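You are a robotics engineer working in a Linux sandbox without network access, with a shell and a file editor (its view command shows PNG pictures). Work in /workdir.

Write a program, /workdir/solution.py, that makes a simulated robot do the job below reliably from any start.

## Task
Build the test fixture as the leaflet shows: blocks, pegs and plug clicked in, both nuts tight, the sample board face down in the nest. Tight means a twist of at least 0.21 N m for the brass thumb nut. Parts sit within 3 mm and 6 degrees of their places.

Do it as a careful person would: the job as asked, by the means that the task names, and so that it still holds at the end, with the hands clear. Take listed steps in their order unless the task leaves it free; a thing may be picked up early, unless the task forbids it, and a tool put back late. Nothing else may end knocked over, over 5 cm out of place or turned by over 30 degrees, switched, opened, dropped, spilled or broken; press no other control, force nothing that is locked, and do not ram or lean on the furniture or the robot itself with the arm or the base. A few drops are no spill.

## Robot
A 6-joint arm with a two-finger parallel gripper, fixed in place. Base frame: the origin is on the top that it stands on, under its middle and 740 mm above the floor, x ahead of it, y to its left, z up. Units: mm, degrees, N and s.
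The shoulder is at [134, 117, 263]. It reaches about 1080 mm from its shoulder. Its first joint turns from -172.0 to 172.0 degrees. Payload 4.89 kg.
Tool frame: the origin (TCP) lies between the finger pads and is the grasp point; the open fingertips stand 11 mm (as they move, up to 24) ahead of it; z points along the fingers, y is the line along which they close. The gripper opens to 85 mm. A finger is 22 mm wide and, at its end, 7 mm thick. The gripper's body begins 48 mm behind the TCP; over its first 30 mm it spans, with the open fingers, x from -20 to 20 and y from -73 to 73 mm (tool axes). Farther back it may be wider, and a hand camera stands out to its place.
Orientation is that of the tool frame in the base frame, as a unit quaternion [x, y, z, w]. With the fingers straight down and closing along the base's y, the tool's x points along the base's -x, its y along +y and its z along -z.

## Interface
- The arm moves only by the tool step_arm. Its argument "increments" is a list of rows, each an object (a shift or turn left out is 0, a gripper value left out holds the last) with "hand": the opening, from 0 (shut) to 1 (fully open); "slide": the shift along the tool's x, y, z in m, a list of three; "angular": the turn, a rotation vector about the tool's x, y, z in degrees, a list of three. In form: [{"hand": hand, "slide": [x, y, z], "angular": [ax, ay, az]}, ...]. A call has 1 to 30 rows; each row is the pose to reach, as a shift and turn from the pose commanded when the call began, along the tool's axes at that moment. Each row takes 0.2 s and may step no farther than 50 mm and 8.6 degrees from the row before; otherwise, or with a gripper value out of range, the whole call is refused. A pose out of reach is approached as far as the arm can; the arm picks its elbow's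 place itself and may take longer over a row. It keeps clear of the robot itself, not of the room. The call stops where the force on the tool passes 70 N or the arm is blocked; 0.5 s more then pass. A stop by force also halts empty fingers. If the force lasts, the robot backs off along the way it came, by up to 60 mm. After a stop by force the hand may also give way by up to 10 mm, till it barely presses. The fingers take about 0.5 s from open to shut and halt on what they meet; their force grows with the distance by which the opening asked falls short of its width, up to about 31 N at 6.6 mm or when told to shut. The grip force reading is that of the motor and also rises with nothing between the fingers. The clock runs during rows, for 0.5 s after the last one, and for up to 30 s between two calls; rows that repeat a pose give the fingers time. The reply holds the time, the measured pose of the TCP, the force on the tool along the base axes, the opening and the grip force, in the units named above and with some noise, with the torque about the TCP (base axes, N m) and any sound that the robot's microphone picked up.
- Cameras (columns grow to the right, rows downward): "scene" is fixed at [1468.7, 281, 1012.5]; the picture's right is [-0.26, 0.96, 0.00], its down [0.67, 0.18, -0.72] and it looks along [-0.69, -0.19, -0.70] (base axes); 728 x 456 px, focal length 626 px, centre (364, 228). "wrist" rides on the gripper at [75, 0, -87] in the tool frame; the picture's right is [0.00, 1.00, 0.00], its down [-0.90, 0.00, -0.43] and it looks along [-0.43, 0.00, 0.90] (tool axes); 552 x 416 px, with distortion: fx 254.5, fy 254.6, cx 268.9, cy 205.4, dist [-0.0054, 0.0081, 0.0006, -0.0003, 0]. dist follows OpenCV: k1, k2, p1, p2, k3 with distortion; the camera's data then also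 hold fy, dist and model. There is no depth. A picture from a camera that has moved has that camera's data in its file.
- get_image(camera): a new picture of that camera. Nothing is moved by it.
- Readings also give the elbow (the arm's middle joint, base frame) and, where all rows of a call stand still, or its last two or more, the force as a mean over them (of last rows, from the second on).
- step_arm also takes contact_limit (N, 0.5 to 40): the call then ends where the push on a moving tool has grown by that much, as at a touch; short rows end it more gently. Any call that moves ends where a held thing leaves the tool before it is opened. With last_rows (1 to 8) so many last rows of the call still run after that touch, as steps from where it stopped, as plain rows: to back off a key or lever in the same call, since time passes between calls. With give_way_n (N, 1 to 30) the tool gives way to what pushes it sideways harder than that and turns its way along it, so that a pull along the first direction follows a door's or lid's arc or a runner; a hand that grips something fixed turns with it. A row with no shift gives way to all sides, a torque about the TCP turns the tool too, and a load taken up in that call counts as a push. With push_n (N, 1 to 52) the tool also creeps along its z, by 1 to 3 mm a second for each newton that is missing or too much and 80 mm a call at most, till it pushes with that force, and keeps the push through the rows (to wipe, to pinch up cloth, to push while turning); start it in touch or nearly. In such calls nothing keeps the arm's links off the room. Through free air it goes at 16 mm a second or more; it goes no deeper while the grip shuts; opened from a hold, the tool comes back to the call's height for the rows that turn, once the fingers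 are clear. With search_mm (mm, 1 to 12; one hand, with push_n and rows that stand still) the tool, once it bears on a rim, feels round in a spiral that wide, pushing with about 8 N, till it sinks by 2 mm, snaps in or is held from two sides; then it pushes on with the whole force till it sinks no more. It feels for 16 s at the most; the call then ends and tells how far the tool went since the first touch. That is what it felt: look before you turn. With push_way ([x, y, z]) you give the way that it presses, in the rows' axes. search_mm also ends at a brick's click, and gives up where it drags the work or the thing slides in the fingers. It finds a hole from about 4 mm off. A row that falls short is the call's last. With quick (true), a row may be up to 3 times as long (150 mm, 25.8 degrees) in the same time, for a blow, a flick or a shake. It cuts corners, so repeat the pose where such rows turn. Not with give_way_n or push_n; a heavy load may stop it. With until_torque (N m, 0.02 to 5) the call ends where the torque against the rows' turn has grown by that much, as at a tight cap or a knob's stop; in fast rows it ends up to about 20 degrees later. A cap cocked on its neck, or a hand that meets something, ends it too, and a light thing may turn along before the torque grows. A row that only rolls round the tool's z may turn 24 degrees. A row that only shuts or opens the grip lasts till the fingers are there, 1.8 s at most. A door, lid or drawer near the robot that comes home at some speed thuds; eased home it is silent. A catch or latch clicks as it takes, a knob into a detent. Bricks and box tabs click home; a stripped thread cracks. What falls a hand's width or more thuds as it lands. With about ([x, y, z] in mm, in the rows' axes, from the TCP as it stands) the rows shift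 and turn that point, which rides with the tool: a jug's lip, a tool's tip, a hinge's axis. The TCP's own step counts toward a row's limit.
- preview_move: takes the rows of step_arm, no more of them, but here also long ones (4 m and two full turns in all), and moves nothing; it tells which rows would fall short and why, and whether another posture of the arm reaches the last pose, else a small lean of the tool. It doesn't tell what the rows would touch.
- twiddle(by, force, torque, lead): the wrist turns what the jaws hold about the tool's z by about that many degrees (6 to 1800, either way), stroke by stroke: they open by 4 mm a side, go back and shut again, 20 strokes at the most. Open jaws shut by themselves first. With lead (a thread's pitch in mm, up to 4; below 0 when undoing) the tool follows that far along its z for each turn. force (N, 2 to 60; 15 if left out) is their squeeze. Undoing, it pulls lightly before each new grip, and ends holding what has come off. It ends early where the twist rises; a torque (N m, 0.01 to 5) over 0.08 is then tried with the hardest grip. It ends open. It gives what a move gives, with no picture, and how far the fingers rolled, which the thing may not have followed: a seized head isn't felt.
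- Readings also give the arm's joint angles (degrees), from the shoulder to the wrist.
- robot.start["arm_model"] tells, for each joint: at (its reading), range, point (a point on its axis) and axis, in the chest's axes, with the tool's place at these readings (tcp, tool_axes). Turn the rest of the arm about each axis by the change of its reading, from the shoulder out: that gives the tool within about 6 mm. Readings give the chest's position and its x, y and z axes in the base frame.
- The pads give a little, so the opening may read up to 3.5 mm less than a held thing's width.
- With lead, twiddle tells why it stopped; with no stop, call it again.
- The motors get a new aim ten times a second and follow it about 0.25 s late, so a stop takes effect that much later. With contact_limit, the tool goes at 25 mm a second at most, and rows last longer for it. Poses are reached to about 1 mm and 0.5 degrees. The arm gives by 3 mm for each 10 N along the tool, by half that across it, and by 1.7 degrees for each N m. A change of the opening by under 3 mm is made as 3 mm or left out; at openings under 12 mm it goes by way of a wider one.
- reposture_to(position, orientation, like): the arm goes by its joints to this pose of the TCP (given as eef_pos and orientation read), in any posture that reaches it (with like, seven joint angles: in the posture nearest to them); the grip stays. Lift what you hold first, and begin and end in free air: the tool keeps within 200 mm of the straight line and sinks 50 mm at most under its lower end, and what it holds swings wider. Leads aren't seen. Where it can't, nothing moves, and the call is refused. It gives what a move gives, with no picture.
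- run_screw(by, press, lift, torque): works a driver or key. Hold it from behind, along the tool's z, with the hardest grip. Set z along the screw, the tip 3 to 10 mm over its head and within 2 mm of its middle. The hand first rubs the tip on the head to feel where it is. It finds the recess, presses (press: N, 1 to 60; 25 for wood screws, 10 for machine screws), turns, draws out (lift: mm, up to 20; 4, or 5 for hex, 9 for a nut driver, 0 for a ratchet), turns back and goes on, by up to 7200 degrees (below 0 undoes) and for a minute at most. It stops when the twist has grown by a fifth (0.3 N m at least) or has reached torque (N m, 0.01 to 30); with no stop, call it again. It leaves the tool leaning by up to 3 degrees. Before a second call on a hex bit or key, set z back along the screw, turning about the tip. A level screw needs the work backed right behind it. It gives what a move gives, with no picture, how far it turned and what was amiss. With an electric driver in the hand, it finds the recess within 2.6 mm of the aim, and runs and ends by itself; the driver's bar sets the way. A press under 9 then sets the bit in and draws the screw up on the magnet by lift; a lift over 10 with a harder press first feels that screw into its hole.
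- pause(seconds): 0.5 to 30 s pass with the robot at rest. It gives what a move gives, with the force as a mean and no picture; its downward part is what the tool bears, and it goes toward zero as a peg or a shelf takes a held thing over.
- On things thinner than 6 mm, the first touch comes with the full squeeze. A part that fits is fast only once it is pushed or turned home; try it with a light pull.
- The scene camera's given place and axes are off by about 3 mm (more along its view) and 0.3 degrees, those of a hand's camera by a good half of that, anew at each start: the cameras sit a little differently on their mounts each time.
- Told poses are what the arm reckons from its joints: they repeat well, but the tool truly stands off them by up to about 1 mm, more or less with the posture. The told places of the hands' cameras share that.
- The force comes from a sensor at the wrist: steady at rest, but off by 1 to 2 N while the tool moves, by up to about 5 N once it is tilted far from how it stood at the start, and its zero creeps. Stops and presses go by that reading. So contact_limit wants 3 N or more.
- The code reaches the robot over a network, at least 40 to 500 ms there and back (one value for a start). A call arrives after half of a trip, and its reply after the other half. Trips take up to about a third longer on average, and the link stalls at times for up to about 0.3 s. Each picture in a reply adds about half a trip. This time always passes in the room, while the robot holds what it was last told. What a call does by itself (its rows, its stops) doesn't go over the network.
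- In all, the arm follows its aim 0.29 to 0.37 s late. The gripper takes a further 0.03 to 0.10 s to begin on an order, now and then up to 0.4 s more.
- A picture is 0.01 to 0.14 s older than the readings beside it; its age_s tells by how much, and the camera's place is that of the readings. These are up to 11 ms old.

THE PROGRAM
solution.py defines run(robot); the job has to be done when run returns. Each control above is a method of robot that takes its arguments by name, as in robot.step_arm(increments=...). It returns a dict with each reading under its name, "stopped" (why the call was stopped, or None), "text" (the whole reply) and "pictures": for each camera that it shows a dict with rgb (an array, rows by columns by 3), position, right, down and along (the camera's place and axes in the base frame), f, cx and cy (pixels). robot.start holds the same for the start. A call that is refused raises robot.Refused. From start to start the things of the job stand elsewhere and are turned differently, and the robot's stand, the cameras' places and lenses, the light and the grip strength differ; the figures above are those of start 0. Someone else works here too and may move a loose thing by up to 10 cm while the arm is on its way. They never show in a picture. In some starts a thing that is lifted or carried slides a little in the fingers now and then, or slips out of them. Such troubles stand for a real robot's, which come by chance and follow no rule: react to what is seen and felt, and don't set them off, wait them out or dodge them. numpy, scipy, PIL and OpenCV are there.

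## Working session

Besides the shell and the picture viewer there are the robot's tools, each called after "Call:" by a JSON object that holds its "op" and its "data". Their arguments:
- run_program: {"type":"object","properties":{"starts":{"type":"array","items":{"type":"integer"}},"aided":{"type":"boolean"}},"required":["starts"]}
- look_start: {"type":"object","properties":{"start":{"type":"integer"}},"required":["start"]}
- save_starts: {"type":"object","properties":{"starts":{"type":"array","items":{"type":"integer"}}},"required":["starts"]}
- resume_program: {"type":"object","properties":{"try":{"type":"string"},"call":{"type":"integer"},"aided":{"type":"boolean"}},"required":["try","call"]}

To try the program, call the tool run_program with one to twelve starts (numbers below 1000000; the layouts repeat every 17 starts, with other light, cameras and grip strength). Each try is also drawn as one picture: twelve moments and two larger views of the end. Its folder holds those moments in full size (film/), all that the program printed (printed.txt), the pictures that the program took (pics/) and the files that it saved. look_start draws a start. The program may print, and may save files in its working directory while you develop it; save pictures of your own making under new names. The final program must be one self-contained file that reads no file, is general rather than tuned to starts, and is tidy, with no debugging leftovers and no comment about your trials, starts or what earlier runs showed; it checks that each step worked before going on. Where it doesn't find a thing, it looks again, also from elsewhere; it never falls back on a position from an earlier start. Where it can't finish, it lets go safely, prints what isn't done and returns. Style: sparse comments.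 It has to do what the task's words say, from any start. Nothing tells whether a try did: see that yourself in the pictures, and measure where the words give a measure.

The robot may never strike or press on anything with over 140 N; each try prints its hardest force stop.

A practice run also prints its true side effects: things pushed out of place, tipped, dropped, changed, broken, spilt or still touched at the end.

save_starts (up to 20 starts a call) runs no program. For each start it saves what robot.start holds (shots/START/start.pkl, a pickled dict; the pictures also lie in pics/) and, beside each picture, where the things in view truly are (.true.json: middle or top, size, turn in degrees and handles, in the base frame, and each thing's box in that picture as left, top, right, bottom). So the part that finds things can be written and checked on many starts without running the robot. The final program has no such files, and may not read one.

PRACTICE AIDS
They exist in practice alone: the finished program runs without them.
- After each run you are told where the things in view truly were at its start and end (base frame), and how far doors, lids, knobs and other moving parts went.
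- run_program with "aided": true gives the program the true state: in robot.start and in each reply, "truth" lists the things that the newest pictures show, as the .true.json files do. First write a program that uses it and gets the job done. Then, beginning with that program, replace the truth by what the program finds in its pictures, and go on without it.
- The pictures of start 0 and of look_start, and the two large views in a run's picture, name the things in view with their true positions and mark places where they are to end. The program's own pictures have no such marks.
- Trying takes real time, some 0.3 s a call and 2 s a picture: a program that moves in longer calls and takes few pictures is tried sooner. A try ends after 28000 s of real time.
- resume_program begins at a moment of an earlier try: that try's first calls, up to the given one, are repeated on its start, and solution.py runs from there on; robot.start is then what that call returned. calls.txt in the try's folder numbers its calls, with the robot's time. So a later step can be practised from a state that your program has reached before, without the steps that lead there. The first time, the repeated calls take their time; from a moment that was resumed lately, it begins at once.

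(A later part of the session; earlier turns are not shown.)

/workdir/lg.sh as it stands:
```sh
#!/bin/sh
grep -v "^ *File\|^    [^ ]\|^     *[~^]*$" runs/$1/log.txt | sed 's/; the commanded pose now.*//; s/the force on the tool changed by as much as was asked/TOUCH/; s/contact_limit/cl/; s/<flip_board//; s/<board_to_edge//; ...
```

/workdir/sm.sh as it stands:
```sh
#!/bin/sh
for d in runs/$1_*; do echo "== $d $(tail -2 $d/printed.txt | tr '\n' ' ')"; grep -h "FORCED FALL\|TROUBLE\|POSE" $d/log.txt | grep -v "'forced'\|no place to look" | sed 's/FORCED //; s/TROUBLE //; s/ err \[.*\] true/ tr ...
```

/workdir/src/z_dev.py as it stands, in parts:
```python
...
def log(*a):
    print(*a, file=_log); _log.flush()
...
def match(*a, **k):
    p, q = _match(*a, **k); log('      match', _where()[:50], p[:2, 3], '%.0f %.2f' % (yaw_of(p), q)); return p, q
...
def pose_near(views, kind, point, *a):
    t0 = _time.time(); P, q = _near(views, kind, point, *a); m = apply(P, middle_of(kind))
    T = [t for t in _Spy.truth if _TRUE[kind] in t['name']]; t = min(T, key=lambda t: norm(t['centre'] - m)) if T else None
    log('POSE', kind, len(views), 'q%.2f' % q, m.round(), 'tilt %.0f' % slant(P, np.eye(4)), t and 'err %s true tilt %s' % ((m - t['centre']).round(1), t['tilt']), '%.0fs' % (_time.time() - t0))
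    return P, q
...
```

Call:
{"op": "run_program", "data": {"starts": [103,106,107,110,112,114,115,117,118,120], "aided": true}}

```text
start 103: the program ran to its end; ended at 791 s after 302 calls; force stops 0; side effects: none; picture: runs/043_start103/film.png
truly, at the start (base frame, mm): nest plate middle [286.0, -156.0, 16.0], turned 87.0 degrees; green spring middle [441.0, -330.0, 19.0], turned 92.0 degrees; green spring middle [440.0, -290.0, 19.0], turned 92.0 degrees; green spring middle [439.0, -250.0, 19.0], turned 92.0 degrees; green spring middle [438.0, -210.0, 19.0], turned 92.0 degrees; sample board middle [262.0, -733.0, 19.0], turned 4.0 degrees; red probe block middle [390.0, -760.0, 23.0], turned 113.0 degrees; yellow probe block middle [360.0, -690.0, 23.0], turned 113.0 degrees; blue probe block middle [420.0, -830.0, 23.0], turned 113.0 degrees; coil coupler middle [405.0, -795.0, 19.0], turned 113.0 degrees; brass thumb nut middle [486.0, -161.0, 21.0], turned 92.0 degrees; brass thumb nut middle [436.0, -163.0, 21.0], turned 92.0 degrees; white guide peg middle [491.0, -328.0, 18.0], turned 92.0 degrees; white guide peg middle [490.0, -288.0, 18.0], turned 92.0 degrees; white guide peg middle [489.0, -248.0, 18.0], turned 92.0 degrees; white guide peg middle [488.0, -208.0, 18.0], turned 92.0 degrees
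truly, at the end (base frame, mm): nest plate middle [320.0, -481.0, 72.0], turned 90.0 degrees; green spring middle [370.0, -560.0, 45.0], turned 99.0 degrees; green spring middle [371.0, -400.0, 45.0], turned 85.0 degrees; green spring middle [270.0, -400.0, 45.0], turned 89.0 degrees; sample board middle [466.0, -512.0, 5.0], turned -31.0 degrees; red probe block middle [320.0, -509.0, 43.0], turned 90.0 degrees; yellow probe block middle [320.0, -492.0, 43.0], turned 90.0 degrees; blue probe block middle [320.0, -475.0, 43.0], turned 90.0 degrees; brass thumb nut middle [285.0, -163.0, 8.0], turned 34.0 degrees; brass thumb nut middle [436.0, -163.0, 21.0], turned 92.0 degrees; white guide peg middle [492.0, -329.0, 18.0], turned 94.0 degrees; white guide peg middle [490.0, -288.0, 18.0], turned 84.0 degrees; white guide peg middle [489.0, -248.0, 18.0], turned 92.0 degrees; white guide peg middle [488.0, -208.0, 18.0], turned 92.0 degrees; coding plug middle [375.0, -725.0, 27.0], turned 113.0 degrees; spring holder middle [464.0, -244.0, 7.0], turned 92.0 degrees
Stopped: the nut 1 could not be fitted.
Not fitted: plug, peg 1, peg 2, peg 3, peg 4, nut 1, nut 2, board

start 106: the program ran to its end; ended at 1114 s after 447 calls; force stops 0; side effects: none; picture: runs/043_start106/film.png
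truly, at the start (base frame, mm): nest plate middle [668.0, 387.0, 16.0], turned 20.0 degrees; green spring middle [734.0, 172.0, 19.0], turned 46.0 degrees; green spring middle [761.0, 201.0, 19.0], turned 46.0 degrees; green spring middle [789.0, 230.0, 19.0], turned 46.0 degrees; green spring middle [817.0, 259.0, 19.0], turned 46.0 degrees; sample board middle [253.0, -132.0, 19.0], turned -77.0 degrees; red probe block middle [353.0, -232.0, 23.0], turned 34.0 degrees; yellow probe block middle [416.0, -190.0, 23.0], turned 34.0 degrees; blue probe block middle [290.0, -275.0, 23.0], turned 34.0 degrees; coil coupler middle [322.0, -254.0, 19.0], turned 34.0 degrees; brass thumb nut middle [885.0, 258.0, 21.0], turned 46.0 degrees; brass thumb nut middle [849.0, 293.0, 21.0], turned 46.0 degrees; white guide peg middle [770.0, 137.0, 18.0], turned 46.0 degrees; white guide peg middle [798.0, 166.0, 18.0], turned 46.0 degrees; white guide peg middle [825.0, 195.0, 18.0], turned 46.0 degrees; white guide peg middle [853.0, 224.0, 18.0], turned 46.0 degrees
truly, at the end (base frame, mm): nest plate middle [452.0, 70.0, 72.0], turned 45.0 degrees; green spring middle [361.0, 49.0, 45.0], turned 45.0 degrees; green spring middle [545.0, 91.0, 45.0], turned 45.0 degrees; green spring middle [474.0, 163.0, 45.0], turned 56.0 degrees; sample board middle [452.0, 69.0, 71.0], turned 135.0 degrees; brass thumb nut middle [431.0, -21.0, 73.0], turned 18.0 degrees; brass thumb nut middle [474.0, 163.0, 73.0], turned 23.0 degrees; white guide peg middle [406.0, 74.0, 71.0], turned 45.0 degrees; white guide peg middle [457.0, 24.0, 71.0], turned -135.0 degrees; white guide peg middle [460.0, 105.0, 71.0], turned 135.0 degrees; white guide peg middle [499.0, 66.0, 71.0],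 turned 135.0 degrees; coding plug middle [540.0, 158.0, 47.0], turned 45.0 degrees; leaflet middle [253.0, 273.0, 133.0], turned 63.0 degrees
The fixture is built.

start 107: the program ran to its end; ended at 1199 s after 472 calls; force stops 0; side effects: none; picture: runs/043_start107/film.png
truly, at the start (base frame, mm): nest plate middle [654.0, 379.0, 16.0], turned 73.0 degrees; green spring middle [662.0, 114.0, 19.0], turned 43.0 degrees; green spring middle [691.0, 141.0, 19.0], turned 43.0 degrees; green spring middle [720.0, 169.0, 19.0], turned 43.0 degrees; green spring middle [749.0, 196.0, 19.0], turned 43.0 degrees; sample board middle [227.0, -99.0, 19.0], turned -40.0 degrees; red probe block middle [437.0, -157.0, 23.0], turned 39.0 degrees; yellow probe block middle [496.0, -109.0, 23.0], turned 39.0 degrees; blue probe block middle [378.0, -205.0, 23.0], turned 39.0 degrees; coil coupler middle [407.0, -181.0, 19.0], turned 39.0 degrees; brass thumb nut middle [818.0, 191.0, 21.0], turned 43.0 degrees; brass thumb nut middle [784.0, 228.0, 21.0], turned 43.0 degrees; white guide peg middle [696.0, 77.0, 18.0], turned 43.0 degrees; white guide peg middle [725.0, 105.0, 18.0], turned 43.0 degrees; white guide peg middle [754.0, 132.0, 18.0], turned 43.0 degrees; white guide peg middle [783.0, 159.0, 18.0], turned 43.0 degrees
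truly, at the end (base frame, mm): nest plate middle [452.0, 70.0, 72.0], turned 45.0 degrees; green spring middle [361.0, 49.0, 45.0], turned 38.0 degrees; green spring middle [474.0, 162.0, 45.0], turned 35.0 degrees; sample board middle [453.0, 71.0, 71.0], turned 135.0 degrees; brass thumb nut middle [431.0, -21.0, 73.0], turned -71.0 degrees; brass thumb nut middle [474.0, 163.0, 73.0], turned 7.0 degrees; white guide peg middle [406.0, 75.0, 71.0], turned 44.0 degrees; white guide peg middle [456.0, 24.0, 71.0], turned -135.0 degrees; white guide peg middle [460.0, 105.0, 71.0], turned -134.0 degrees; white guide peg middle [499.0, 66.0, 71.0], turned -45.0 degrees; coding plug middle [540.0, 158.0, 47.0], turned 45.0 degrees; leaflet middle [249.0, 261.0, 133.0], turned 64.0 degrees
The fixture is built.

start 110: the program ran to its end; ended at 1477 s after 607 calls; force stops 0; side effects: none; picture: runs/043_start110/film.png
truly, at the start (base frame, mm): nest plate middle [259.0, -206.0, 16.0], turned 99.0 degrees; green spring middle [425.0, -308.0, 19.0], turned 94.0 degrees; green spring middle [423.0, -268.0, 19.0], turned 94.0 degrees; green spring middle [420.0, -229.0, 19.0], turned 94.0 degrees; green spring middle [417.0, -189.0, 19.0], turned 94.0 degrees; sample board middle [157.0, -648.0, 19.0], turned -7.0 degrees; red probe block middle [367.0, -779.0, 23.0], turned 90.0 degrees; yellow probe block middle [367.0, -703.0, 23.0], turned 90.0 degrees; blue probe block middle [367.0, -855.0, 23.0], turned 90.0 degrees; coil coupler middle [367.0, -817.0, 19.0], turned 90.0 degrees; brass thumb nut middle [463.0, -138.0, 21.0], turned 94.0 degrees; brass thumb nut middle [414.0, -142.0, 21.0], turned 94.0 degrees; white guide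 peg middle [475.0, -305.0, 18.0], turned 94.0 degrees; white guide peg middle [473.0, -265.0, 18.0], turned 94.0 degrees; white guide peg middle [470.0, -225.0, 18.0], turned 94.0 degrees; white guide peg middle [467.0, -185.0, 18.0], turned 94.0 degrees
truly, at the end (base frame, mm): nest plate middle [320.0, -480.0, 72.0], turned 90.0 degrees; sample board middle [321.0, -481.0, 71.0], turned 180.0 degrees; blue probe block middle [320.0, -475.0, 43.0], turned 90.0 degrees; brass thumb nut middle [370.0, -560.0, 73.0], turned 64.0 degrees; brass thumb nut middle [270.0, -400.0, 73.0], turned 124.0 degrees; white guide peg middle [284.0, -510.0, 71.0], turned -89.0 degrees; white guide peg middle [356.0, -510.0, 71.0], turned -90.0 degrees; white guide peg middle [301.0, -450.0, 71.0], turned 0.0 degrees; white guide peg middle [356.0, -450.0, 71.0], turned 0.0 degrees; coding plug middle [320.0, -356.0, 47.0], turned 90.0 degrees; sample rest middle [157.0, -648.0, 7.0], turned 83.0 degrees; leaflet middle [4.0, -494.0, 133.0], turned 88.0 degrees; spring holder middle [444.0, -222.0, 7.0], turned 94.0 degrees; probe block holder middle [367.0, -779.0, 7.0], turned 90.0 degrees
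The fixture is built.

start 112: the program ran to its end; ended at 1443 s after 539 calls; force stops 18, the hardest at 100 N; side effects: none; picture: runs/043_start112/film.png
truly, at the start (base frame, mm): nest plate middle [625.0, 326.0, 16.0], turned 36.0 degrees; green spring middle [731.0, 171.0, 19.0], turned 46.0 degrees; green spring middle [759.0, 199.0, 19.0], turned 46.0 degrees; green spring middle [787.0, 228.0, 19.0], turned 46.0 degrees; green spring middle [815.0, 257.0, 19.0], turned 46.0 degrees; sample board middle [208.0, -147.0, 19.0], turned -58.0 degrees; red probe block middle [337.0, -210.0, 23.0], turned 63.0 degrees; yellow probe block middle [372.0, -142.0, 23.0], turned 63.0 degrees; blue probe block middle [302.0, -277.0, 23.0], turned 63.0 degrees; coil coupler middle [320.0, -243.0, 19.0], turned 63.0 degrees; brass thumb nut middle [883.0, 255.0, 21.0], turned 46.0 degrees; brass thumb nut middle [847.0, 290.0, 21.0], turned 46.0 degrees; white guide peg middle [767.0, 136.0, 18.0], turned 46.0 degrees; white guide peg middle [795.0, 164.0, 18.0], turned 46.0 degrees; white guide peg middle [822.0, 193.0, 18.0], turned 46.0 degrees; white guide peg middle [850.0, 222.0, 18.0], turned 46.0 degrees
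truly, at the end (base frame, mm): nest plate middle [453.0, 70.0, 72.0], turned 45.0 degrees; sample board middle [453.0, 71.0, 71.0], turned 135.0 degrees; brass thumb nut middle [431.0, -21.0, 73.0], turned 15.0 degrees; brass thumb nut middle [474.0, 163.0, 73.0], turned 20.0 degrees; white guide peg middle [406.0, 74.0, 71.0], turned 45.0 degrees; white guide peg middle [457.0, 23.0, 71.0], turned -135.0 degrees; white guide peg middle [460.0, 105.0, 71.0], turned 45.0 degrees; white guide peg middle [499.0, 66.0, 71.0], turned 135.0 degrees; coding plug middle [540.0, 158.0, 47.0], turned 45.0 degrees; leaflet middle [319.0, 337.0, 133.0], turned 39.0 degrees; probe block holder middle [337.0, -210.0, 7.0], turned 63.0 degrees; sample rest middle [208.0, -147.0, 7.0], turned 32.0 degrees
The fixture is built.

start 114: the program ran to its end; ended at 311 s after 80 calls; force stops 0; side effects: none; picture: runs/043_start114/film.png
truly, at the start (base frame, mm): nest plate middle [651.0, 398.0, 16.0], turned 50.0 degrees; green spring middle [711.0, 247.0, 19.0], turned 27.0 degrees; green spring middle [746.0, 265.0, 19.0], turned 27.0 degrees; green spring middle [782.0, 283.0, 19.0], turned 27.0 degrees; green spring middle [818.0, 301.0, 19.0], turned 27.0 degrees; sample board middle [271.0, -79.0, 19.0], turned -61.0 degrees; red probe block middle [393.0, -177.0, 23.0], turned 64.0 degrees; yellow probe block middle [427.0, -109.0, 23.0], turned 64.0 degrees; blue probe block middle [359.0, -245.0, 23.0], turned 64.0 degrees; coil coupler middle [376.0, -211.0, 19.0], turned 64.0 degrees; brass thumb nut middle [882.0, 277.0, 21.0], turned 27.0 degrees; brass thumb nut middle [860.0, 322.0, 21.0], turned 27.0 degrees; white guide peg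 middle [733.0, 202.0, 18.0], turned 27.0 degrees; white guide peg middle [769.0, 220.0, 18.0], turned 27.0 degrees; white guide peg middle [805.0, 238.0, 18.0], turned 27.0 degrees; white guide peg middle [840.0, 256.0, 18.0], turned 27.0 degrees
truly, at the end (base frame, mm): nest plate middle [651.0, 398.0, 16.0], turned 50.0 degrees; green spring middle [711.0, 247.0, 19.0], turned 27.0 degrees; green spring middle [746.0, 265.0, 19.0], turned 27.0 degrees; green spring middle [782.0, 283.0, 19.0], turned 27.0 degrees; green spring middle [818.0, 301.0, 19.0], turned 27.0 degrees; sample board middle [365.0, -65.0, 9.0], turned -23.0 degrees; red probe block middle [393.0, -177.0, 23.0], turned 64.0 degrees; yellow probe block middle [427.0, -109.0, 23.0], turned 64.0 degrees; blue probe block middle [359.0, -245.0, 23.0], turned 64.0 degrees; coil coupler middle [376.0, -211.0, 19.0], turned 64.0 degrees; brass thumb nut middle [882.0, 277.0, 21.0], turned 27.0 degrees; brass thumb nut middle [860.0, 322.0, 21.0], turned 27.0 degrees; white guide peg middle [733.0, 202.0, 18.0], turned 27.0 degrees; white guide peg middle [769.0, 220.0, 18.0], turned 27.0 degrees; white guide peg middle [805.0, 238.0, 18.0], turned 27.0 degrees; white guide peg middle [840.0, 256.0, 18.0], turned 27.0 degrees
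Stopped: the board could not be fitted.
Not fitted: blue, coupler, red, plug, yellow, spring 1, spring 2, spring 3, spring 4, peg 1, peg 2, peg 3, peg 4, nut 1, nut 2, plate, board

start 115: the program ran to its end; ended at 1111 s after 356 calls; force stops 0; side effects: fx nut0 on the floor; picture: runs/043_start115/film.png
truly, at the start (base frame, mm): nest plate middle [674.0, 328.0, 16.0], turned 30.0 degrees; green spring middle [703.0, 166.0, 19.0], turned 47.0 degrees; green spring middle [730.0, 195.0, 19.0], turned 47.0 degrees; green spring middle [758.0, 224.0, 19.0], turned 47.0 degrees; green spring middle [785.0, 254.0, 19.0], turned 47.0 degrees; sample board middle [323.0, -110.0, 19.0], turned -83.0 degrees; red probe block middle [357.0, -249.0, 23.0], turned 40.0 degrees; yellow probe block middle [416.0, -200.0, 23.0], turned 40.0 degrees; blue probe block middle [299.0, -298.0, 23.0], turned 40.0 degrees; coil coupler middle [328.0, -273.0, 19.0], turned 40.0 degrees; brass thumb nut middle [854.0, 254.0, 21.0], turned 47.0 degrees; brass thumb nut middle [817.0, 288.0, 21.0], turned 47.0 degrees; white guide peg middle [740.0, 132.0, 18.0], turned 47.0 degrees; white guide peg middle [767.0, 161.0, 18.0], turned 47.0 degrees; white guide peg middle [794.0, 190.0, 18.0], turned 47.0 degrees; white guide peg middle [822.0, 219.0, 18.0], turned 47.0 degrees
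truly, at the end (base frame, mm): nest plate middle [453.0, 70.0, 72.0], turned 45.0 degrees; green spring middle [360.0, 50.0, 45.0], turned 38.0 degrees; green spring middle [474.0, 163.0, 45.0], turned -7.0 degrees; sample board middle [517.0, -38.0, 5.0], turned 144.0 degrees; red probe block middle [432.0, 50.0, 43.0], turned 45.0 degrees; yellow probe block middle [444.0, 62.0, 43.0], turned 45.0 degrees; blue probe block middle [456.0, 74.0, 43.0], turned -135.0 degrees; brass thumb nut middle [817.0, 288.0, 21.0], turned 47.0 degrees; white guide peg middle [739.0, 132.0, 18.0], turned 47.0 degrees; white guide peg middle [767.0, 161.0, 18.0], turned 47.0 degrees; white guide peg middle [794.0, 190.0, 18.0], turned 47.0 degrees; white guide peg middle [822.0, 219.0, 18.0], turned 47.0 degrees; coding plug middle [386.0, -224.0, 27.0], turned 40.0 degrees; leaflet middle [309.0, 213.0, 133.0], turned 48.0 degrees
Stopped: the nut 1 could not be fitted.
Not fitted: plug, peg 1, peg 2, peg 3, peg 4, nut 1, nut 2, board

start 117: the program ran to its end; ended at 1087 s after 456 calls; force stops 0; side effects: none; picture: runs/043_start117/film.png
truly, at the start (base frame, mm): nest plate middle [640.0, 324.0, 16.0], turned 44.0 degrees; green spring middle [636.0, 89.0, 19.0], turned 45.0 degrees; green spring middle [664.0, 118.0, 19.0], turned 45.0 degrees; green spring middle [693.0, 146.0, 19.0], turned 45.0 degrees; green spring middle [721.0, 174.0, 19.0], turned 45.0 degrees; sample board middle [238.0, -26.0, 19.0], turned -78.0 degrees; red probe block middle [320.0, -201.0, 23.0], turned 42.0 degrees; yellow probe block middle [376.0, -149.0, 23.0], turned 42.0 degrees; blue probe block middle [264.0, -252.0, 23.0], turned 42.0 degrees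; coil coupler middle [292.0, -226.0, 19.0], turned 42.0 degrees; brass thumb nut middle [790.0, 171.0, 21.0], turned 45.0 degrees; brass thumb nut middle [755.0, 207.0, 21.0], turned 45.0 degrees; white guide peg middle [671.0, 54.0, 18.0], turned 45.0 degrees; white guide peg middle [699.0, 82.0, 18.0], turned 45.0 degrees; white guide peg middle [728.0, 110.0, 18.0], turned 45.0 degrees; white guide peg middle [756.0, 138.0, 18.0], turned 45.0 degrees
truly, at the end (base frame, mm): nest plate middle [453.0, 70.0, 72.0], turned 45.0 degrees; green spring middle [361.0, 49.0, 45.0], turned 45.0 degrees; green spring middle [474.0, 162.0, 45.0], turned 45.0 degrees; sample board middle [453.0, 71.0, 71.0], turned 135.0 degrees; brass thumb nut middle [431.0, -21.0, 73.0], turned 21.0 degrees; brass thumb nut middle [474.0, 163.0, 73.0], turned 20.0 degrees; white guide peg middle [406.0, 74.0, 71.0], turned -45.0 degrees; white guide peg middle [457.0, 24.0, 71.0], turned -134.0 degrees; white guide peg middle [460.0, 105.0, 71.0], turned 135.0 degrees; white guide peg middle [499.0, 66.0, 71.0], turned -45.0 degrees; coding plug middle [540.0, 158.0, 47.0], turned 45.0 degrees; leaflet middle [334.0, 301.0, 133.0], turned 41.0 degrees
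The fixture is built.

start 118: the program ran to its end; ended at 1568 s after 622 calls; force stops 0; side effects: none; picture: runs/043_start118/film.png
truly, at the start (base frame, mm): nest plate middle [668.0, 325.0, 16.0], turned 61.0 degrees; green spring middle [666.0, 113.0, 19.0], turned 46.0 degrees; green spring middle [694.0, 141.0, 19.0], turned 46.0 degrees; green spring middle [722.0, 170.0, 19.0], turned 46.0 degrees; green spring middle [749.0, 199.0, 19.0], turned 46.0 degrees; sample board middle [278.0, -53.0, 19.0], turned -39.0 degrees; red probe block middle [390.0, -195.0, 23.0], turned 39.0 degrees; yellow probe block middle [449.0, -148.0, 23.0], turned 39.0 degrees; blue probe block middle [331.0, -243.0, 23.0], turned 39.0 degrees; coil coupler middle [360.0, -219.0, 19.0], turned 39.0 degrees; brass thumb nut middle [818.0, 199.0, 21.0], turned 46.0 degrees; brass thumb nut middle [782.0, 233.0, 21.0], turned 46.0 degrees; white guide peg middle [703.0, 78.0, 18.0], turned 46.0 degrees; white guide peg middle [730.0, 107.0, 18.0], turned 46.0 degrees; white guide peg middle [758.0, 136.0, 18.0], turned 46.0 degrees; white guide peg middle [785.0, 165.0, 18.0], turned 46.0 degrees
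truly, at the end (base frame, mm): nest plate middle [453.0, 70.0, 72.0], turned 45.0 degrees; green spring middle [431.0, -21.0, 45.0], turned 45.0 degrees; green spring middle [360.0, 50.0, 45.0], turned 45.0 degrees; green spring middle [545.0, 91.0, 45.0], turned 46.0 degrees; green spring middle [474.0, 163.0, 45.0], turned 70.0 degrees; sample board middle [453.0, 70.0, 71.0], turned 135.0 degrees; brass thumb nut middle [431.0, -21.0, 73.0], turned 20.0 degrees; brass thumb nut middle [474.0, 163.0, 73.0], turned 21.0 degrees; white guide peg middle [406.0, 74.0, 71.0], turned -45.0 degrees; white guide peg middle [457.0, 24.0, 71.0], turned -134.0 degrees; white guide peg middle [461.0, 104.0, 71.0], turned 135.0 degrees; white guide peg middle [499.0, 66.0, 71.0], turned -45.0 degrees; coding plug middle [540.0, 158.0, 47.0], turned 45.0 degrees; leaflet middle [228.0, 307.0, 133.0], turned 33.0 degrees
The fixture is built.

start 120: the program ran to its end; ended at 1433 s after 534 calls; force stops 0; side effects: none; picture: runs/043_start120/film.png
truly, at the start (base frame, mm): nest plate middle [286.0, -156.0, 16.0], turned 87.0 degrees; green spring middle [441.0, -330.0, 19.0], turned 92.0 degrees; green spring middle [440.0, -290.0, 19.0], turned 92.0 degrees; green spring middle [439.0, -250.0, 19.0], turned 92.0 degrees; green spring middle [438.0, -210.0, 19.0], turned 92.0 degrees; sample board middle [262.0, -733.0, 19.0], turned 4.0 degrees; red probe block middle [390.0, -760.0, 23.0], turned 113.0 degrees; yellow probe block middle [360.0, -690.0, 23.0], turned 113.0 degrees; blue probe block middle [420.0, -830.0, 23.0], turned 113.0 degrees; coil coupler middle [405.0, -795.0, 19.0], turned 113.0 degrees; brass thumb nut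 middle [486.0, -161.0, 21.0], turned 92.0 degrees; brass thumb nut middle [436.0, -163.0, 21.0], turned 92.0 degrees; white guide peg middle [491.0, -328.0, 18.0], turned 92.0 degrees; white guide peg middle [490.0, -288.0, 18.0], turned 92.0 degrees; white guide peg middle [489.0, -248.0, 18.0], turned 92.0 degrees; white guide peg middle [488.0, -208.0, 18.0], turned 92.0 degrees
truly, at the end (base frame, mm): nest plate middle [320.0, -480.0, 72.0], turned 90.0 degrees; green spring middle [370.0, -560.0, 45.0], turned 90.0 degrees; sample board middle [317.0, -739.0, 11.0], turned 26.0 degrees; yellow probe block middle [320.0, -492.0, 43.0], turned 90.0 degrees; blue probe block middle [320.0, -475.0, 43.0], turned 90.0 degrees; brass thumb nut middle [370.0, -560.0, 73.0], turned 6.0 degrees; brass thumb nut middle [270.0, -400.0, 73.0], turned 65.0 degrees; white guide peg middle [285.0, -510.0, 71.0], turned 90.0 degrees; white guide peg middle [356.0, -510.0, 71.0], turned -90.0 degrees; white guide peg middle [302.0, -450.0, 71.0], turned -180.0 degrees; white guide peg middle [356.0, -450.0, 71.0], turned 0.0 degrees; coding plug middle [320.0, -356.0, 47.0], turned 90.0 degrees; sample rest middle [258.0, -733.0, 7.0], turned 97.0 degrees; probe block holder middle [390.0, -760.0, 7.0], turned 113.0 degrees; leaflet middle [86.0, -538.0, 133.0], turned 97.0 degrees
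Stopped: the board could not be fitted.
Not fitted: board
```

```bash
cd /workdir; ./sm.sh 043 75 | sed 's/Lost (.it left the fingers.,)/SLIP/g; s/POSE //g; s/ true tilt /\//g' | cut -c1-1500
```

```text
== runs/043_start103 Stopped: the nut 1 could not be fitted. Not fitted: plug, peg 1, peg 2, peg 3, peg 4, nut 1, nut 2, board 
FALL nut 1 0.41|nut 3 q2.10 [ 482. -313.   23.] tilt 42/39|nut 3 q3.03 [ 286. -162.    8.] tilt 0/0|Cramped ('no room to take the nut 1',) plan<fetch<screw_on|nut 3 q3.09 [ 286. -163.    8.] tilt 0/0|Cramped ('no room to take the nut 1',) plan<fetch<screw_on|nut 3 q3.09 [ 286. -162.    8.] tilt 0/0|Cramped ('no room to take the nut 1',) plan<fetch<screw_on|nut 3 q3.09 [ 286. -162.    8.] tilt 0/0|Cramped ('no room to take the nut 1',) plan<fetch<screw_on|nut 3 q3.12 [ 286. -162.    8.] tilt 0/0|Cramped ('no room to take the nut 1',) plan<fetch<screw_on|Trouble ('the nut 1 could not be fitted',) |
== runs/043_start106 The fixture is built. 
FALL red 0.89|red 3 q2.14 [451.  93.  40.] tilt 90/90|red 3 q2.57 [671.  92.  17.] tilt 0/0|FALL blue 0.62|blue 3 q2.16 [435. -92.  17.] tilt 0/0|
== runs/043_start107 The fixture is built. 
FALL yellow 0.46|yellow 3 q2.34 [538. -20.   6.] tilt 90/90|yellow 3 q2.64 [624. 221.  17.] tilt 0/0|FALL nut 2 0.50|nut 3 q3.22 [646. 192.   8.] tilt 0/0|SLIP travel<carry<click_in|peg 3 q1.74 [681.  74.  20.] tilt 90/90|peg 3 q2.09 [653. 319.  12.] tilt 0/0|
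== runs/043_start110 The fixture is built. 
FALL board 0.59|SLIP set_down<flip_board|board 3 q2.43 [ 316. -663.    9.] tilt 171/172|board 3 q2.46 [ 260. -671.    5.] tilt 175/174|SLIP fetch|spring 3 q2.14 [ 415. -286.   20.] tilt 90/90|spring 3 q2.86 [ 461. -733.   11.] tilt 0/0|FALL spring 4 0.67|spring 3 q2.68 [ 336. -339.   45.] tilt 0/0|FALL nut 2 0.36|nut 3 q2.43 [ 379. -227.   14.] tilt 90/90|Cramped ('no room to take the nut 2',) plan<fetch<regrasp|nut 3 q2.59 [ 308. -221.   14.] tilt 90/90|nut 3 q3.38 [ 461. -644.    8.] tilt 0/0|FALL peg 1 0.50|peg 3 q1.25 [ 396. -419.   46.] tilt 0/0|peg 3 q-0.79 [ 277. -379.    1.] tilt 178/0|peg 3 q0.18 [ 409. -400.   16.] tilt 10/0|peg 3 q0.36 [ 381. -418.   31.] tilt 25/0|peg 3 q1.75 [ 396. -419.   46.] tilt 0/0|FALL peg 2 0.44|peg 3 q2.14 [ 443. -368.   12.] tilt 0/0|
== runs/043_start112 The fixture is built. 
FALL spring 1 0.90|spring 3 q2.10 [459. -19.  45.] tilt 0/0|FALL spring 4 0.73|spring 3 q2.75 [599. 186.  11.] tilt 0/0|FALL peg 4 0.66|SLIP click_in|peg 3 q1.30 [770. 151.  25.] tilt 0/0|peg 3 q-0.12 [848. 142.  13.] tilt 1/0|peg 3 q-0.28 [731.  29.  13.] tilt 178/0|peg 3 q-0.23 [705.   3.  13.] tilt 178/0|Trouble ('the hand ran into something',) travel<look<look_round<locate|Trouble ('the hand ran into something',) travel<look<look_round<locate|Trouble ('the hand ran into something',) travel<look<look_round<locate|Trouble ('the hand ran into something',) travel<look<look_round<locate|Trouble ('the hand ran into something',) travel<look<look_round<locate|Trouble ('the hand ran into something',) travel<look<look_round<locate|Trouble ('the hand ran into something',) travel<look<look_round<locate|Trouble ('the hand ran into something',) travel<look<look_round<locate|Trouble ('the hand ran into something',) travel<look<look_round<locate|Trouble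 ('the hand ran into something',) travel<look<look_round<locate|Trouble ('the hand ran into something',) travel<look<look_round<locate|Trouble ('the hand ran into something',) travel<look<look_round<locate|Trouble ('the hand ran into something',) travel<look<look_round<locate|Trouble ('the hand ran into something',) travel<look<look_round<locate|Trouble ('the hand ran into something',) travel<look<look_round<locate|Trouble ('the hand ran into something',) travel<look<look_round<locate|Trouble ('the hand ran into something',) travel<look<lo
== runs/043_start114 Stopped: the board could not be fitted. Not fitted: blue, coupler, red, plug, yellow, spring 1, spring 2, spring 3, spring 4, peg 1, peg 2, peg 3, peg 4, nut 1, nut 2, plate, board 
FALL board 0.43|board 3 q1.84 [365. -66.   5.] tilt 0/5|Cramped ('no room to take the board',) plan<fetch<flip_board|Cramped ('no room to take the board',) plan<fetch<regrasp|Cramped ('no room to take the board',) plan<fetch<regrasp|Cramped ('no room to take the board',) regrasp|board 3 q1.78 [365. -66.   5.] tilt 0/5|Cramped ('no room to take the board',) plan<fetch<flip_board|Cramped ('no room to take the board',) plan<fetch<regrasp|Cramped ('no room to take the board',) plan<fetch<regrasp|Cramped ('no room to take the board',) regrasp|board 3 q1.81 [364. -66.   5.] tilt 0/5|Cramped ('no room to take the board',) plan<fetch<flip_board|Cramped ('no room to take the board',) plan<fetch<regrasp|Cramped ('no room to take the board',) plan<fetch<regrasp|Cramped ('no room to take the board',) regrasp|board 3 q1.79 [365. -66.   5.] tilt 0/5|Cramped ('no room to take the board',) plan<fetch<flip_board|Cramped ('no room to take the board',) plan<fetch<regrasp|Cramped ('no room to take the board',) plan<fetch<regrasp|Cramped ('no room to take the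 board',) regrasp|Trouble ('the board could not be fitted',) |
== runs/043_start115 Stopped: the nut 1 could not be fitted. Not fitted: plug, peg 1, peg 2, peg 3, peg 4, nut 1, nut 2, board 
FALL blue 0.48|blue 3 q2.44 [496. -71.   6.] tilt 90/90|blue 3 q2.36 [649.  70.  17.] tilt 0/0|FALL spring 3 0.63|spring 3 q2.39 [613. 152.   8.] tilt 90/90|Lost ('the spring 3 was not gripped',) take<fetch<regrasp|spring 3 q2.57 [652. 101.   8.] tilt 90/90|spring 3 q2.74 [480. -99.  11.] tilt 0/180|FALL nut 1 0.72|nut 3 q0.14 [563.  14.  15.] tilt 77/0|nut 3 q1.56 [536.   0.  41.] tilt 124/0|nut 3 q1.48 [444.  67.  48.] tilt 90/0|Cramped ('no room to take the nut 1',) plan<fetch<regrasp|Cramped ('no room to take the nut 1',) plan<fetch<regrasp|Cramped ('no room to take the nut 1',) plan<fetch<regrasp|Cramped ('no room to take the nut 1',) regrasp|Cramped ('no room to take the nut 1',) plan<fetch<regrasp|Cramped ('no room to take the nut 1',) plan<fetch<regrasp|Cramped ('no room to take the nut 1',) plan<fetch<regrasp|Cramped ('no room to take the nut 1',) regrasp|nut 3 q1.46 [441.  63.  48.] tilt 90/0|Cramped ('no room to take the nut 1',) plan<fetch<regrasp|Cramped ('no room to take the nut 1',) plan<fetch<regrasp|Cramped ('no room to take the nut 1',) plan<fetch<regrasp|Cramped ('no room to take the nut 1',) regrasp|Cramped ('no room to take the nut 1',) plan<fetch<regrasp|Cramped ('no room to take the nut 1',) plan<fetch<regrasp|Cramped ('no room to take the nut 1',) plan<fetch<regrasp|Cramped ('no room to take the nut 1',) regrasp|nut 3 q1.94 [443.  60.  48.] tilt 90/0|Cramped ('no room to take the nut 1',) plan<fetch<regrasp|Cramped ('no room to take the nut 1',) plan<f
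== runs/043_start117 The fixture is built. 
FALL nut 2 0.99|nut 3 q2.67 [474. 163.  81.] tilt 0/0|
== runs/043_start118 The fixture is built. 
Lost ('the red is not where it was',) fetch<click_in|FALL red 0.94|red 3 q2.22 [395.  92.  40.] tilt 90/90|red 3 q2.73 [627.  47.  17.] tilt 0/0|FALL blue 0.88|blue 3 q2.43 [434.  13.  40.] tilt 90/90|blue 3 q2.32 [626.  48.  17.] tilt 0/0|FALL spring 3 0.95|spring 3 q1.99 [544.  91.  45.] tilt 0/0|FALL spring 4 0.39|spring 3 q2.71 [659. 197.   8.] tilt 90/90|Cramped ('no room to take the spring 4',) plan<fetch<regrasp|spring 3 q2.73 [498. -78.   8.] tilt 90/90|Cramped ('no room to take the spring 4',) plan<fetch<regrasp|spring 3 q2.62 [626.  48.   8.] tilt 90/90|SLIP fetch<regrasp|spring 3 q2.46 [624.  54.   8.] tilt 90/90|spring 3 q2.89 [627.  47.  11.] tilt 0/0|
== runs/043_start120 Stopped: the board could not be fitted. Not fitted: board 
FALL board 0.57|board 3 q0.20 [ 423. -568.   26.] tilt 112/157|board 3 q0.56 [ 414. -556.   -0.] tilt 118/157|board 3 q-0.20 [ 394. -567.   -4.] tilt 103/157|board 3 q1.74 [ 322. -736.    5.] tilt 175/157|Trouble ('something is in the way',) settle<take<fetch<click_in|yellow 3 q2.21 [ 360. -690.   23.] tilt 0/0|FALL spring 2 0.35|spring 3 q2.32 [ 425. -424.    8.] tilt 90/90|Cramped ('no room to take the spring 2',) plan<fetch<regrasp|spring 3 q2.48 [ 461. -732.    8.] tilt 90/90|Trouble ('no free way',) travel<look<look_round<locate|spring 3 q2.67 [ 462. -643.   11.] tilt 0/0|FALL spring 3 0.46|spring 3 q2.61 [ 423. -301.   24.] tilt 0/0|Cramped ('no room to take the board',) plan<fetch<lay_in_nest|Cramped ('no room to take the board',) plan<fetch<regrasp|Cramped ('no room to take the board',) plan<fetch<regrasp|Cramped ('no room to take the board',) regrasp|board 3 q2.23 [ 317. -739.    9.]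 tilt 162/161|Cramped ('no room to take the board',) plan<fetch<regrasp|Cramped ('no room to take the board',) plan<fetch<regrasp|Cramped ('no room to take the board',) regrasp|Cramped ('no room to take the board',) plan<fetch<regrasp|Cramped ('no room to take the board',) plan<fetch<regrasp|Cramped ('no room to take the board',) regrasp|board 3 q2.25 [ 317. -739.    9.] tilt 162/161|Cramped ('no room to take the board',) plan<fetch<regrasp|Cramped ('no room to take the board',) plan<fetch<regrasp|Cramped ('no room to take the board',) regrasp|Cramped ('no room to take the board',) plan<f
```

```bash
cd /workdir; python - <<'EOF'
import glob,re,numpy as np
D={}
for f in glob.glob('runs/0[2-4]*/log.txt'):
    if int(f[5:8])<26: continue
    for l in open(f):
        m=re.match(r'POSE (\w+) \d q(\S+) .*err \[(.*?)\]',l)
        if m: D.setdefault(m[1],[]).append((float(m[2]),np.linalg.norm([float(x) for x in m[3].split()])))
for k,v in D.items():
    print(k,'good',sorted(q for q,e in v if e<5)[:6],len([1 for q,e in v if e<5]),'bad',sorted(q for q,e in v if e>=5)[-6:])
EOF
./lg.sh 043_start112 230 | grep -n "ran into" | head -2; ./lg.sh 043_start112 230 | grep -B7 -A7 -m1 "ran into"
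```

```text
blue good [2.16, 2.26, 2.32, 2.36, 2.36, 2.43] 7 bad []
spring good [0.41, 0.41, 0.51, 0.61, 0.71, 0.75] 57 bad [0.97, 2.68, 2.77, 2.8]
nut good [0.64, 0.71, 0.96, 0.98, 0.98, 0.98] 38 bad [1.56, 1.61, 1.78, 1.93, 1.94, 1.94]
board good [0.61, 0.67, 0.71, 1.78, 1.79, 1.79] 19 bad [0.95, 0.96, 0.97, 0.98, 1.0, 1.74]
plate good [0.81, 0.82, 0.83, 2.11, 2.15, 2.22] 35 bad []
peg good [0.24, 0.67, 0.71, 0.72, 0.75, 0.82] 31 bad [0.91, 0.91, 0.93, 0.97, 1.05, 1.26]
red good [0.61, 0.64, 0.67, 0.83, 1.92, 2.12] 16 bad []
yellow good [0.54, 0.56, 0.56, 0.61, 0.71, 0.76] 18 bad [1.94]
coupler good [1.54, 1.87, 1.9] 3 bad []
581:TROUBLE Trouble ('the hand ran into something',) travel<look<look_round<locate
587:TROUBLE Trouble ('the hand ran into something',) travel<look<look_round<locate
449 t1171 order<travel<look<overview<survey 5  [251.9,-85.5,343.3] F [1.4,-0.8,-0.7] tq [0.11,0.18,0.04] o 0.0 g 32.2 
450 PIC 072_look_ 
      match find_things<locate [ 336.6  -212.16] 65 0.70
      fit fit_flat<find_things<locate [ 2.14  0.78 -2.24] 0.99
      match find_things<locate [810.23 213.6 ] 45 0.78
      fit fit_flat<find_things<locate [ 0.59 -0.84  0.67] 0.86
451 t1181 order<travel<look<look_round<locate 28  [67.3,-428.1,130.5] F [4.2,0.4,2.7] tq [0.27,0.19,-0.04] o 0.0 g 31.8 stops so far: 1,the hardest at 76 N; stopped in row 28: the force on the tool passed its limit at 76 N (the re
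TROUBLE Trouble ('the hand ran into something',) travel<look<look_round<locate
TROUBLE Trouble ('no place to look from',) look<look_round<locate
TROUBLE Trouble ('no place to look from',) look<look_round<locate
TROUBLE Trouble ('no place to look from',) look<look_round<locate
TROUBLE Trouble ('no place to look from',) look<look_round<locate
452 t1183 order<travel<look<look_round<locate 12  [66.8,-426.0,131.5] F [3.8,-0.1,5.2] tq [0.14,0.21,0.0] o 0.0 g 31.5 stops so far: 2,the hardest at 100 N; stopped in row 5: the force on the tool passed its limit at 100 N (the re
TROUBLE Trouble ('the hand ran into something',) travel<look<look_round<locate
TROUBLE Trouble ('no place to look from',) look<look_round<locate
```

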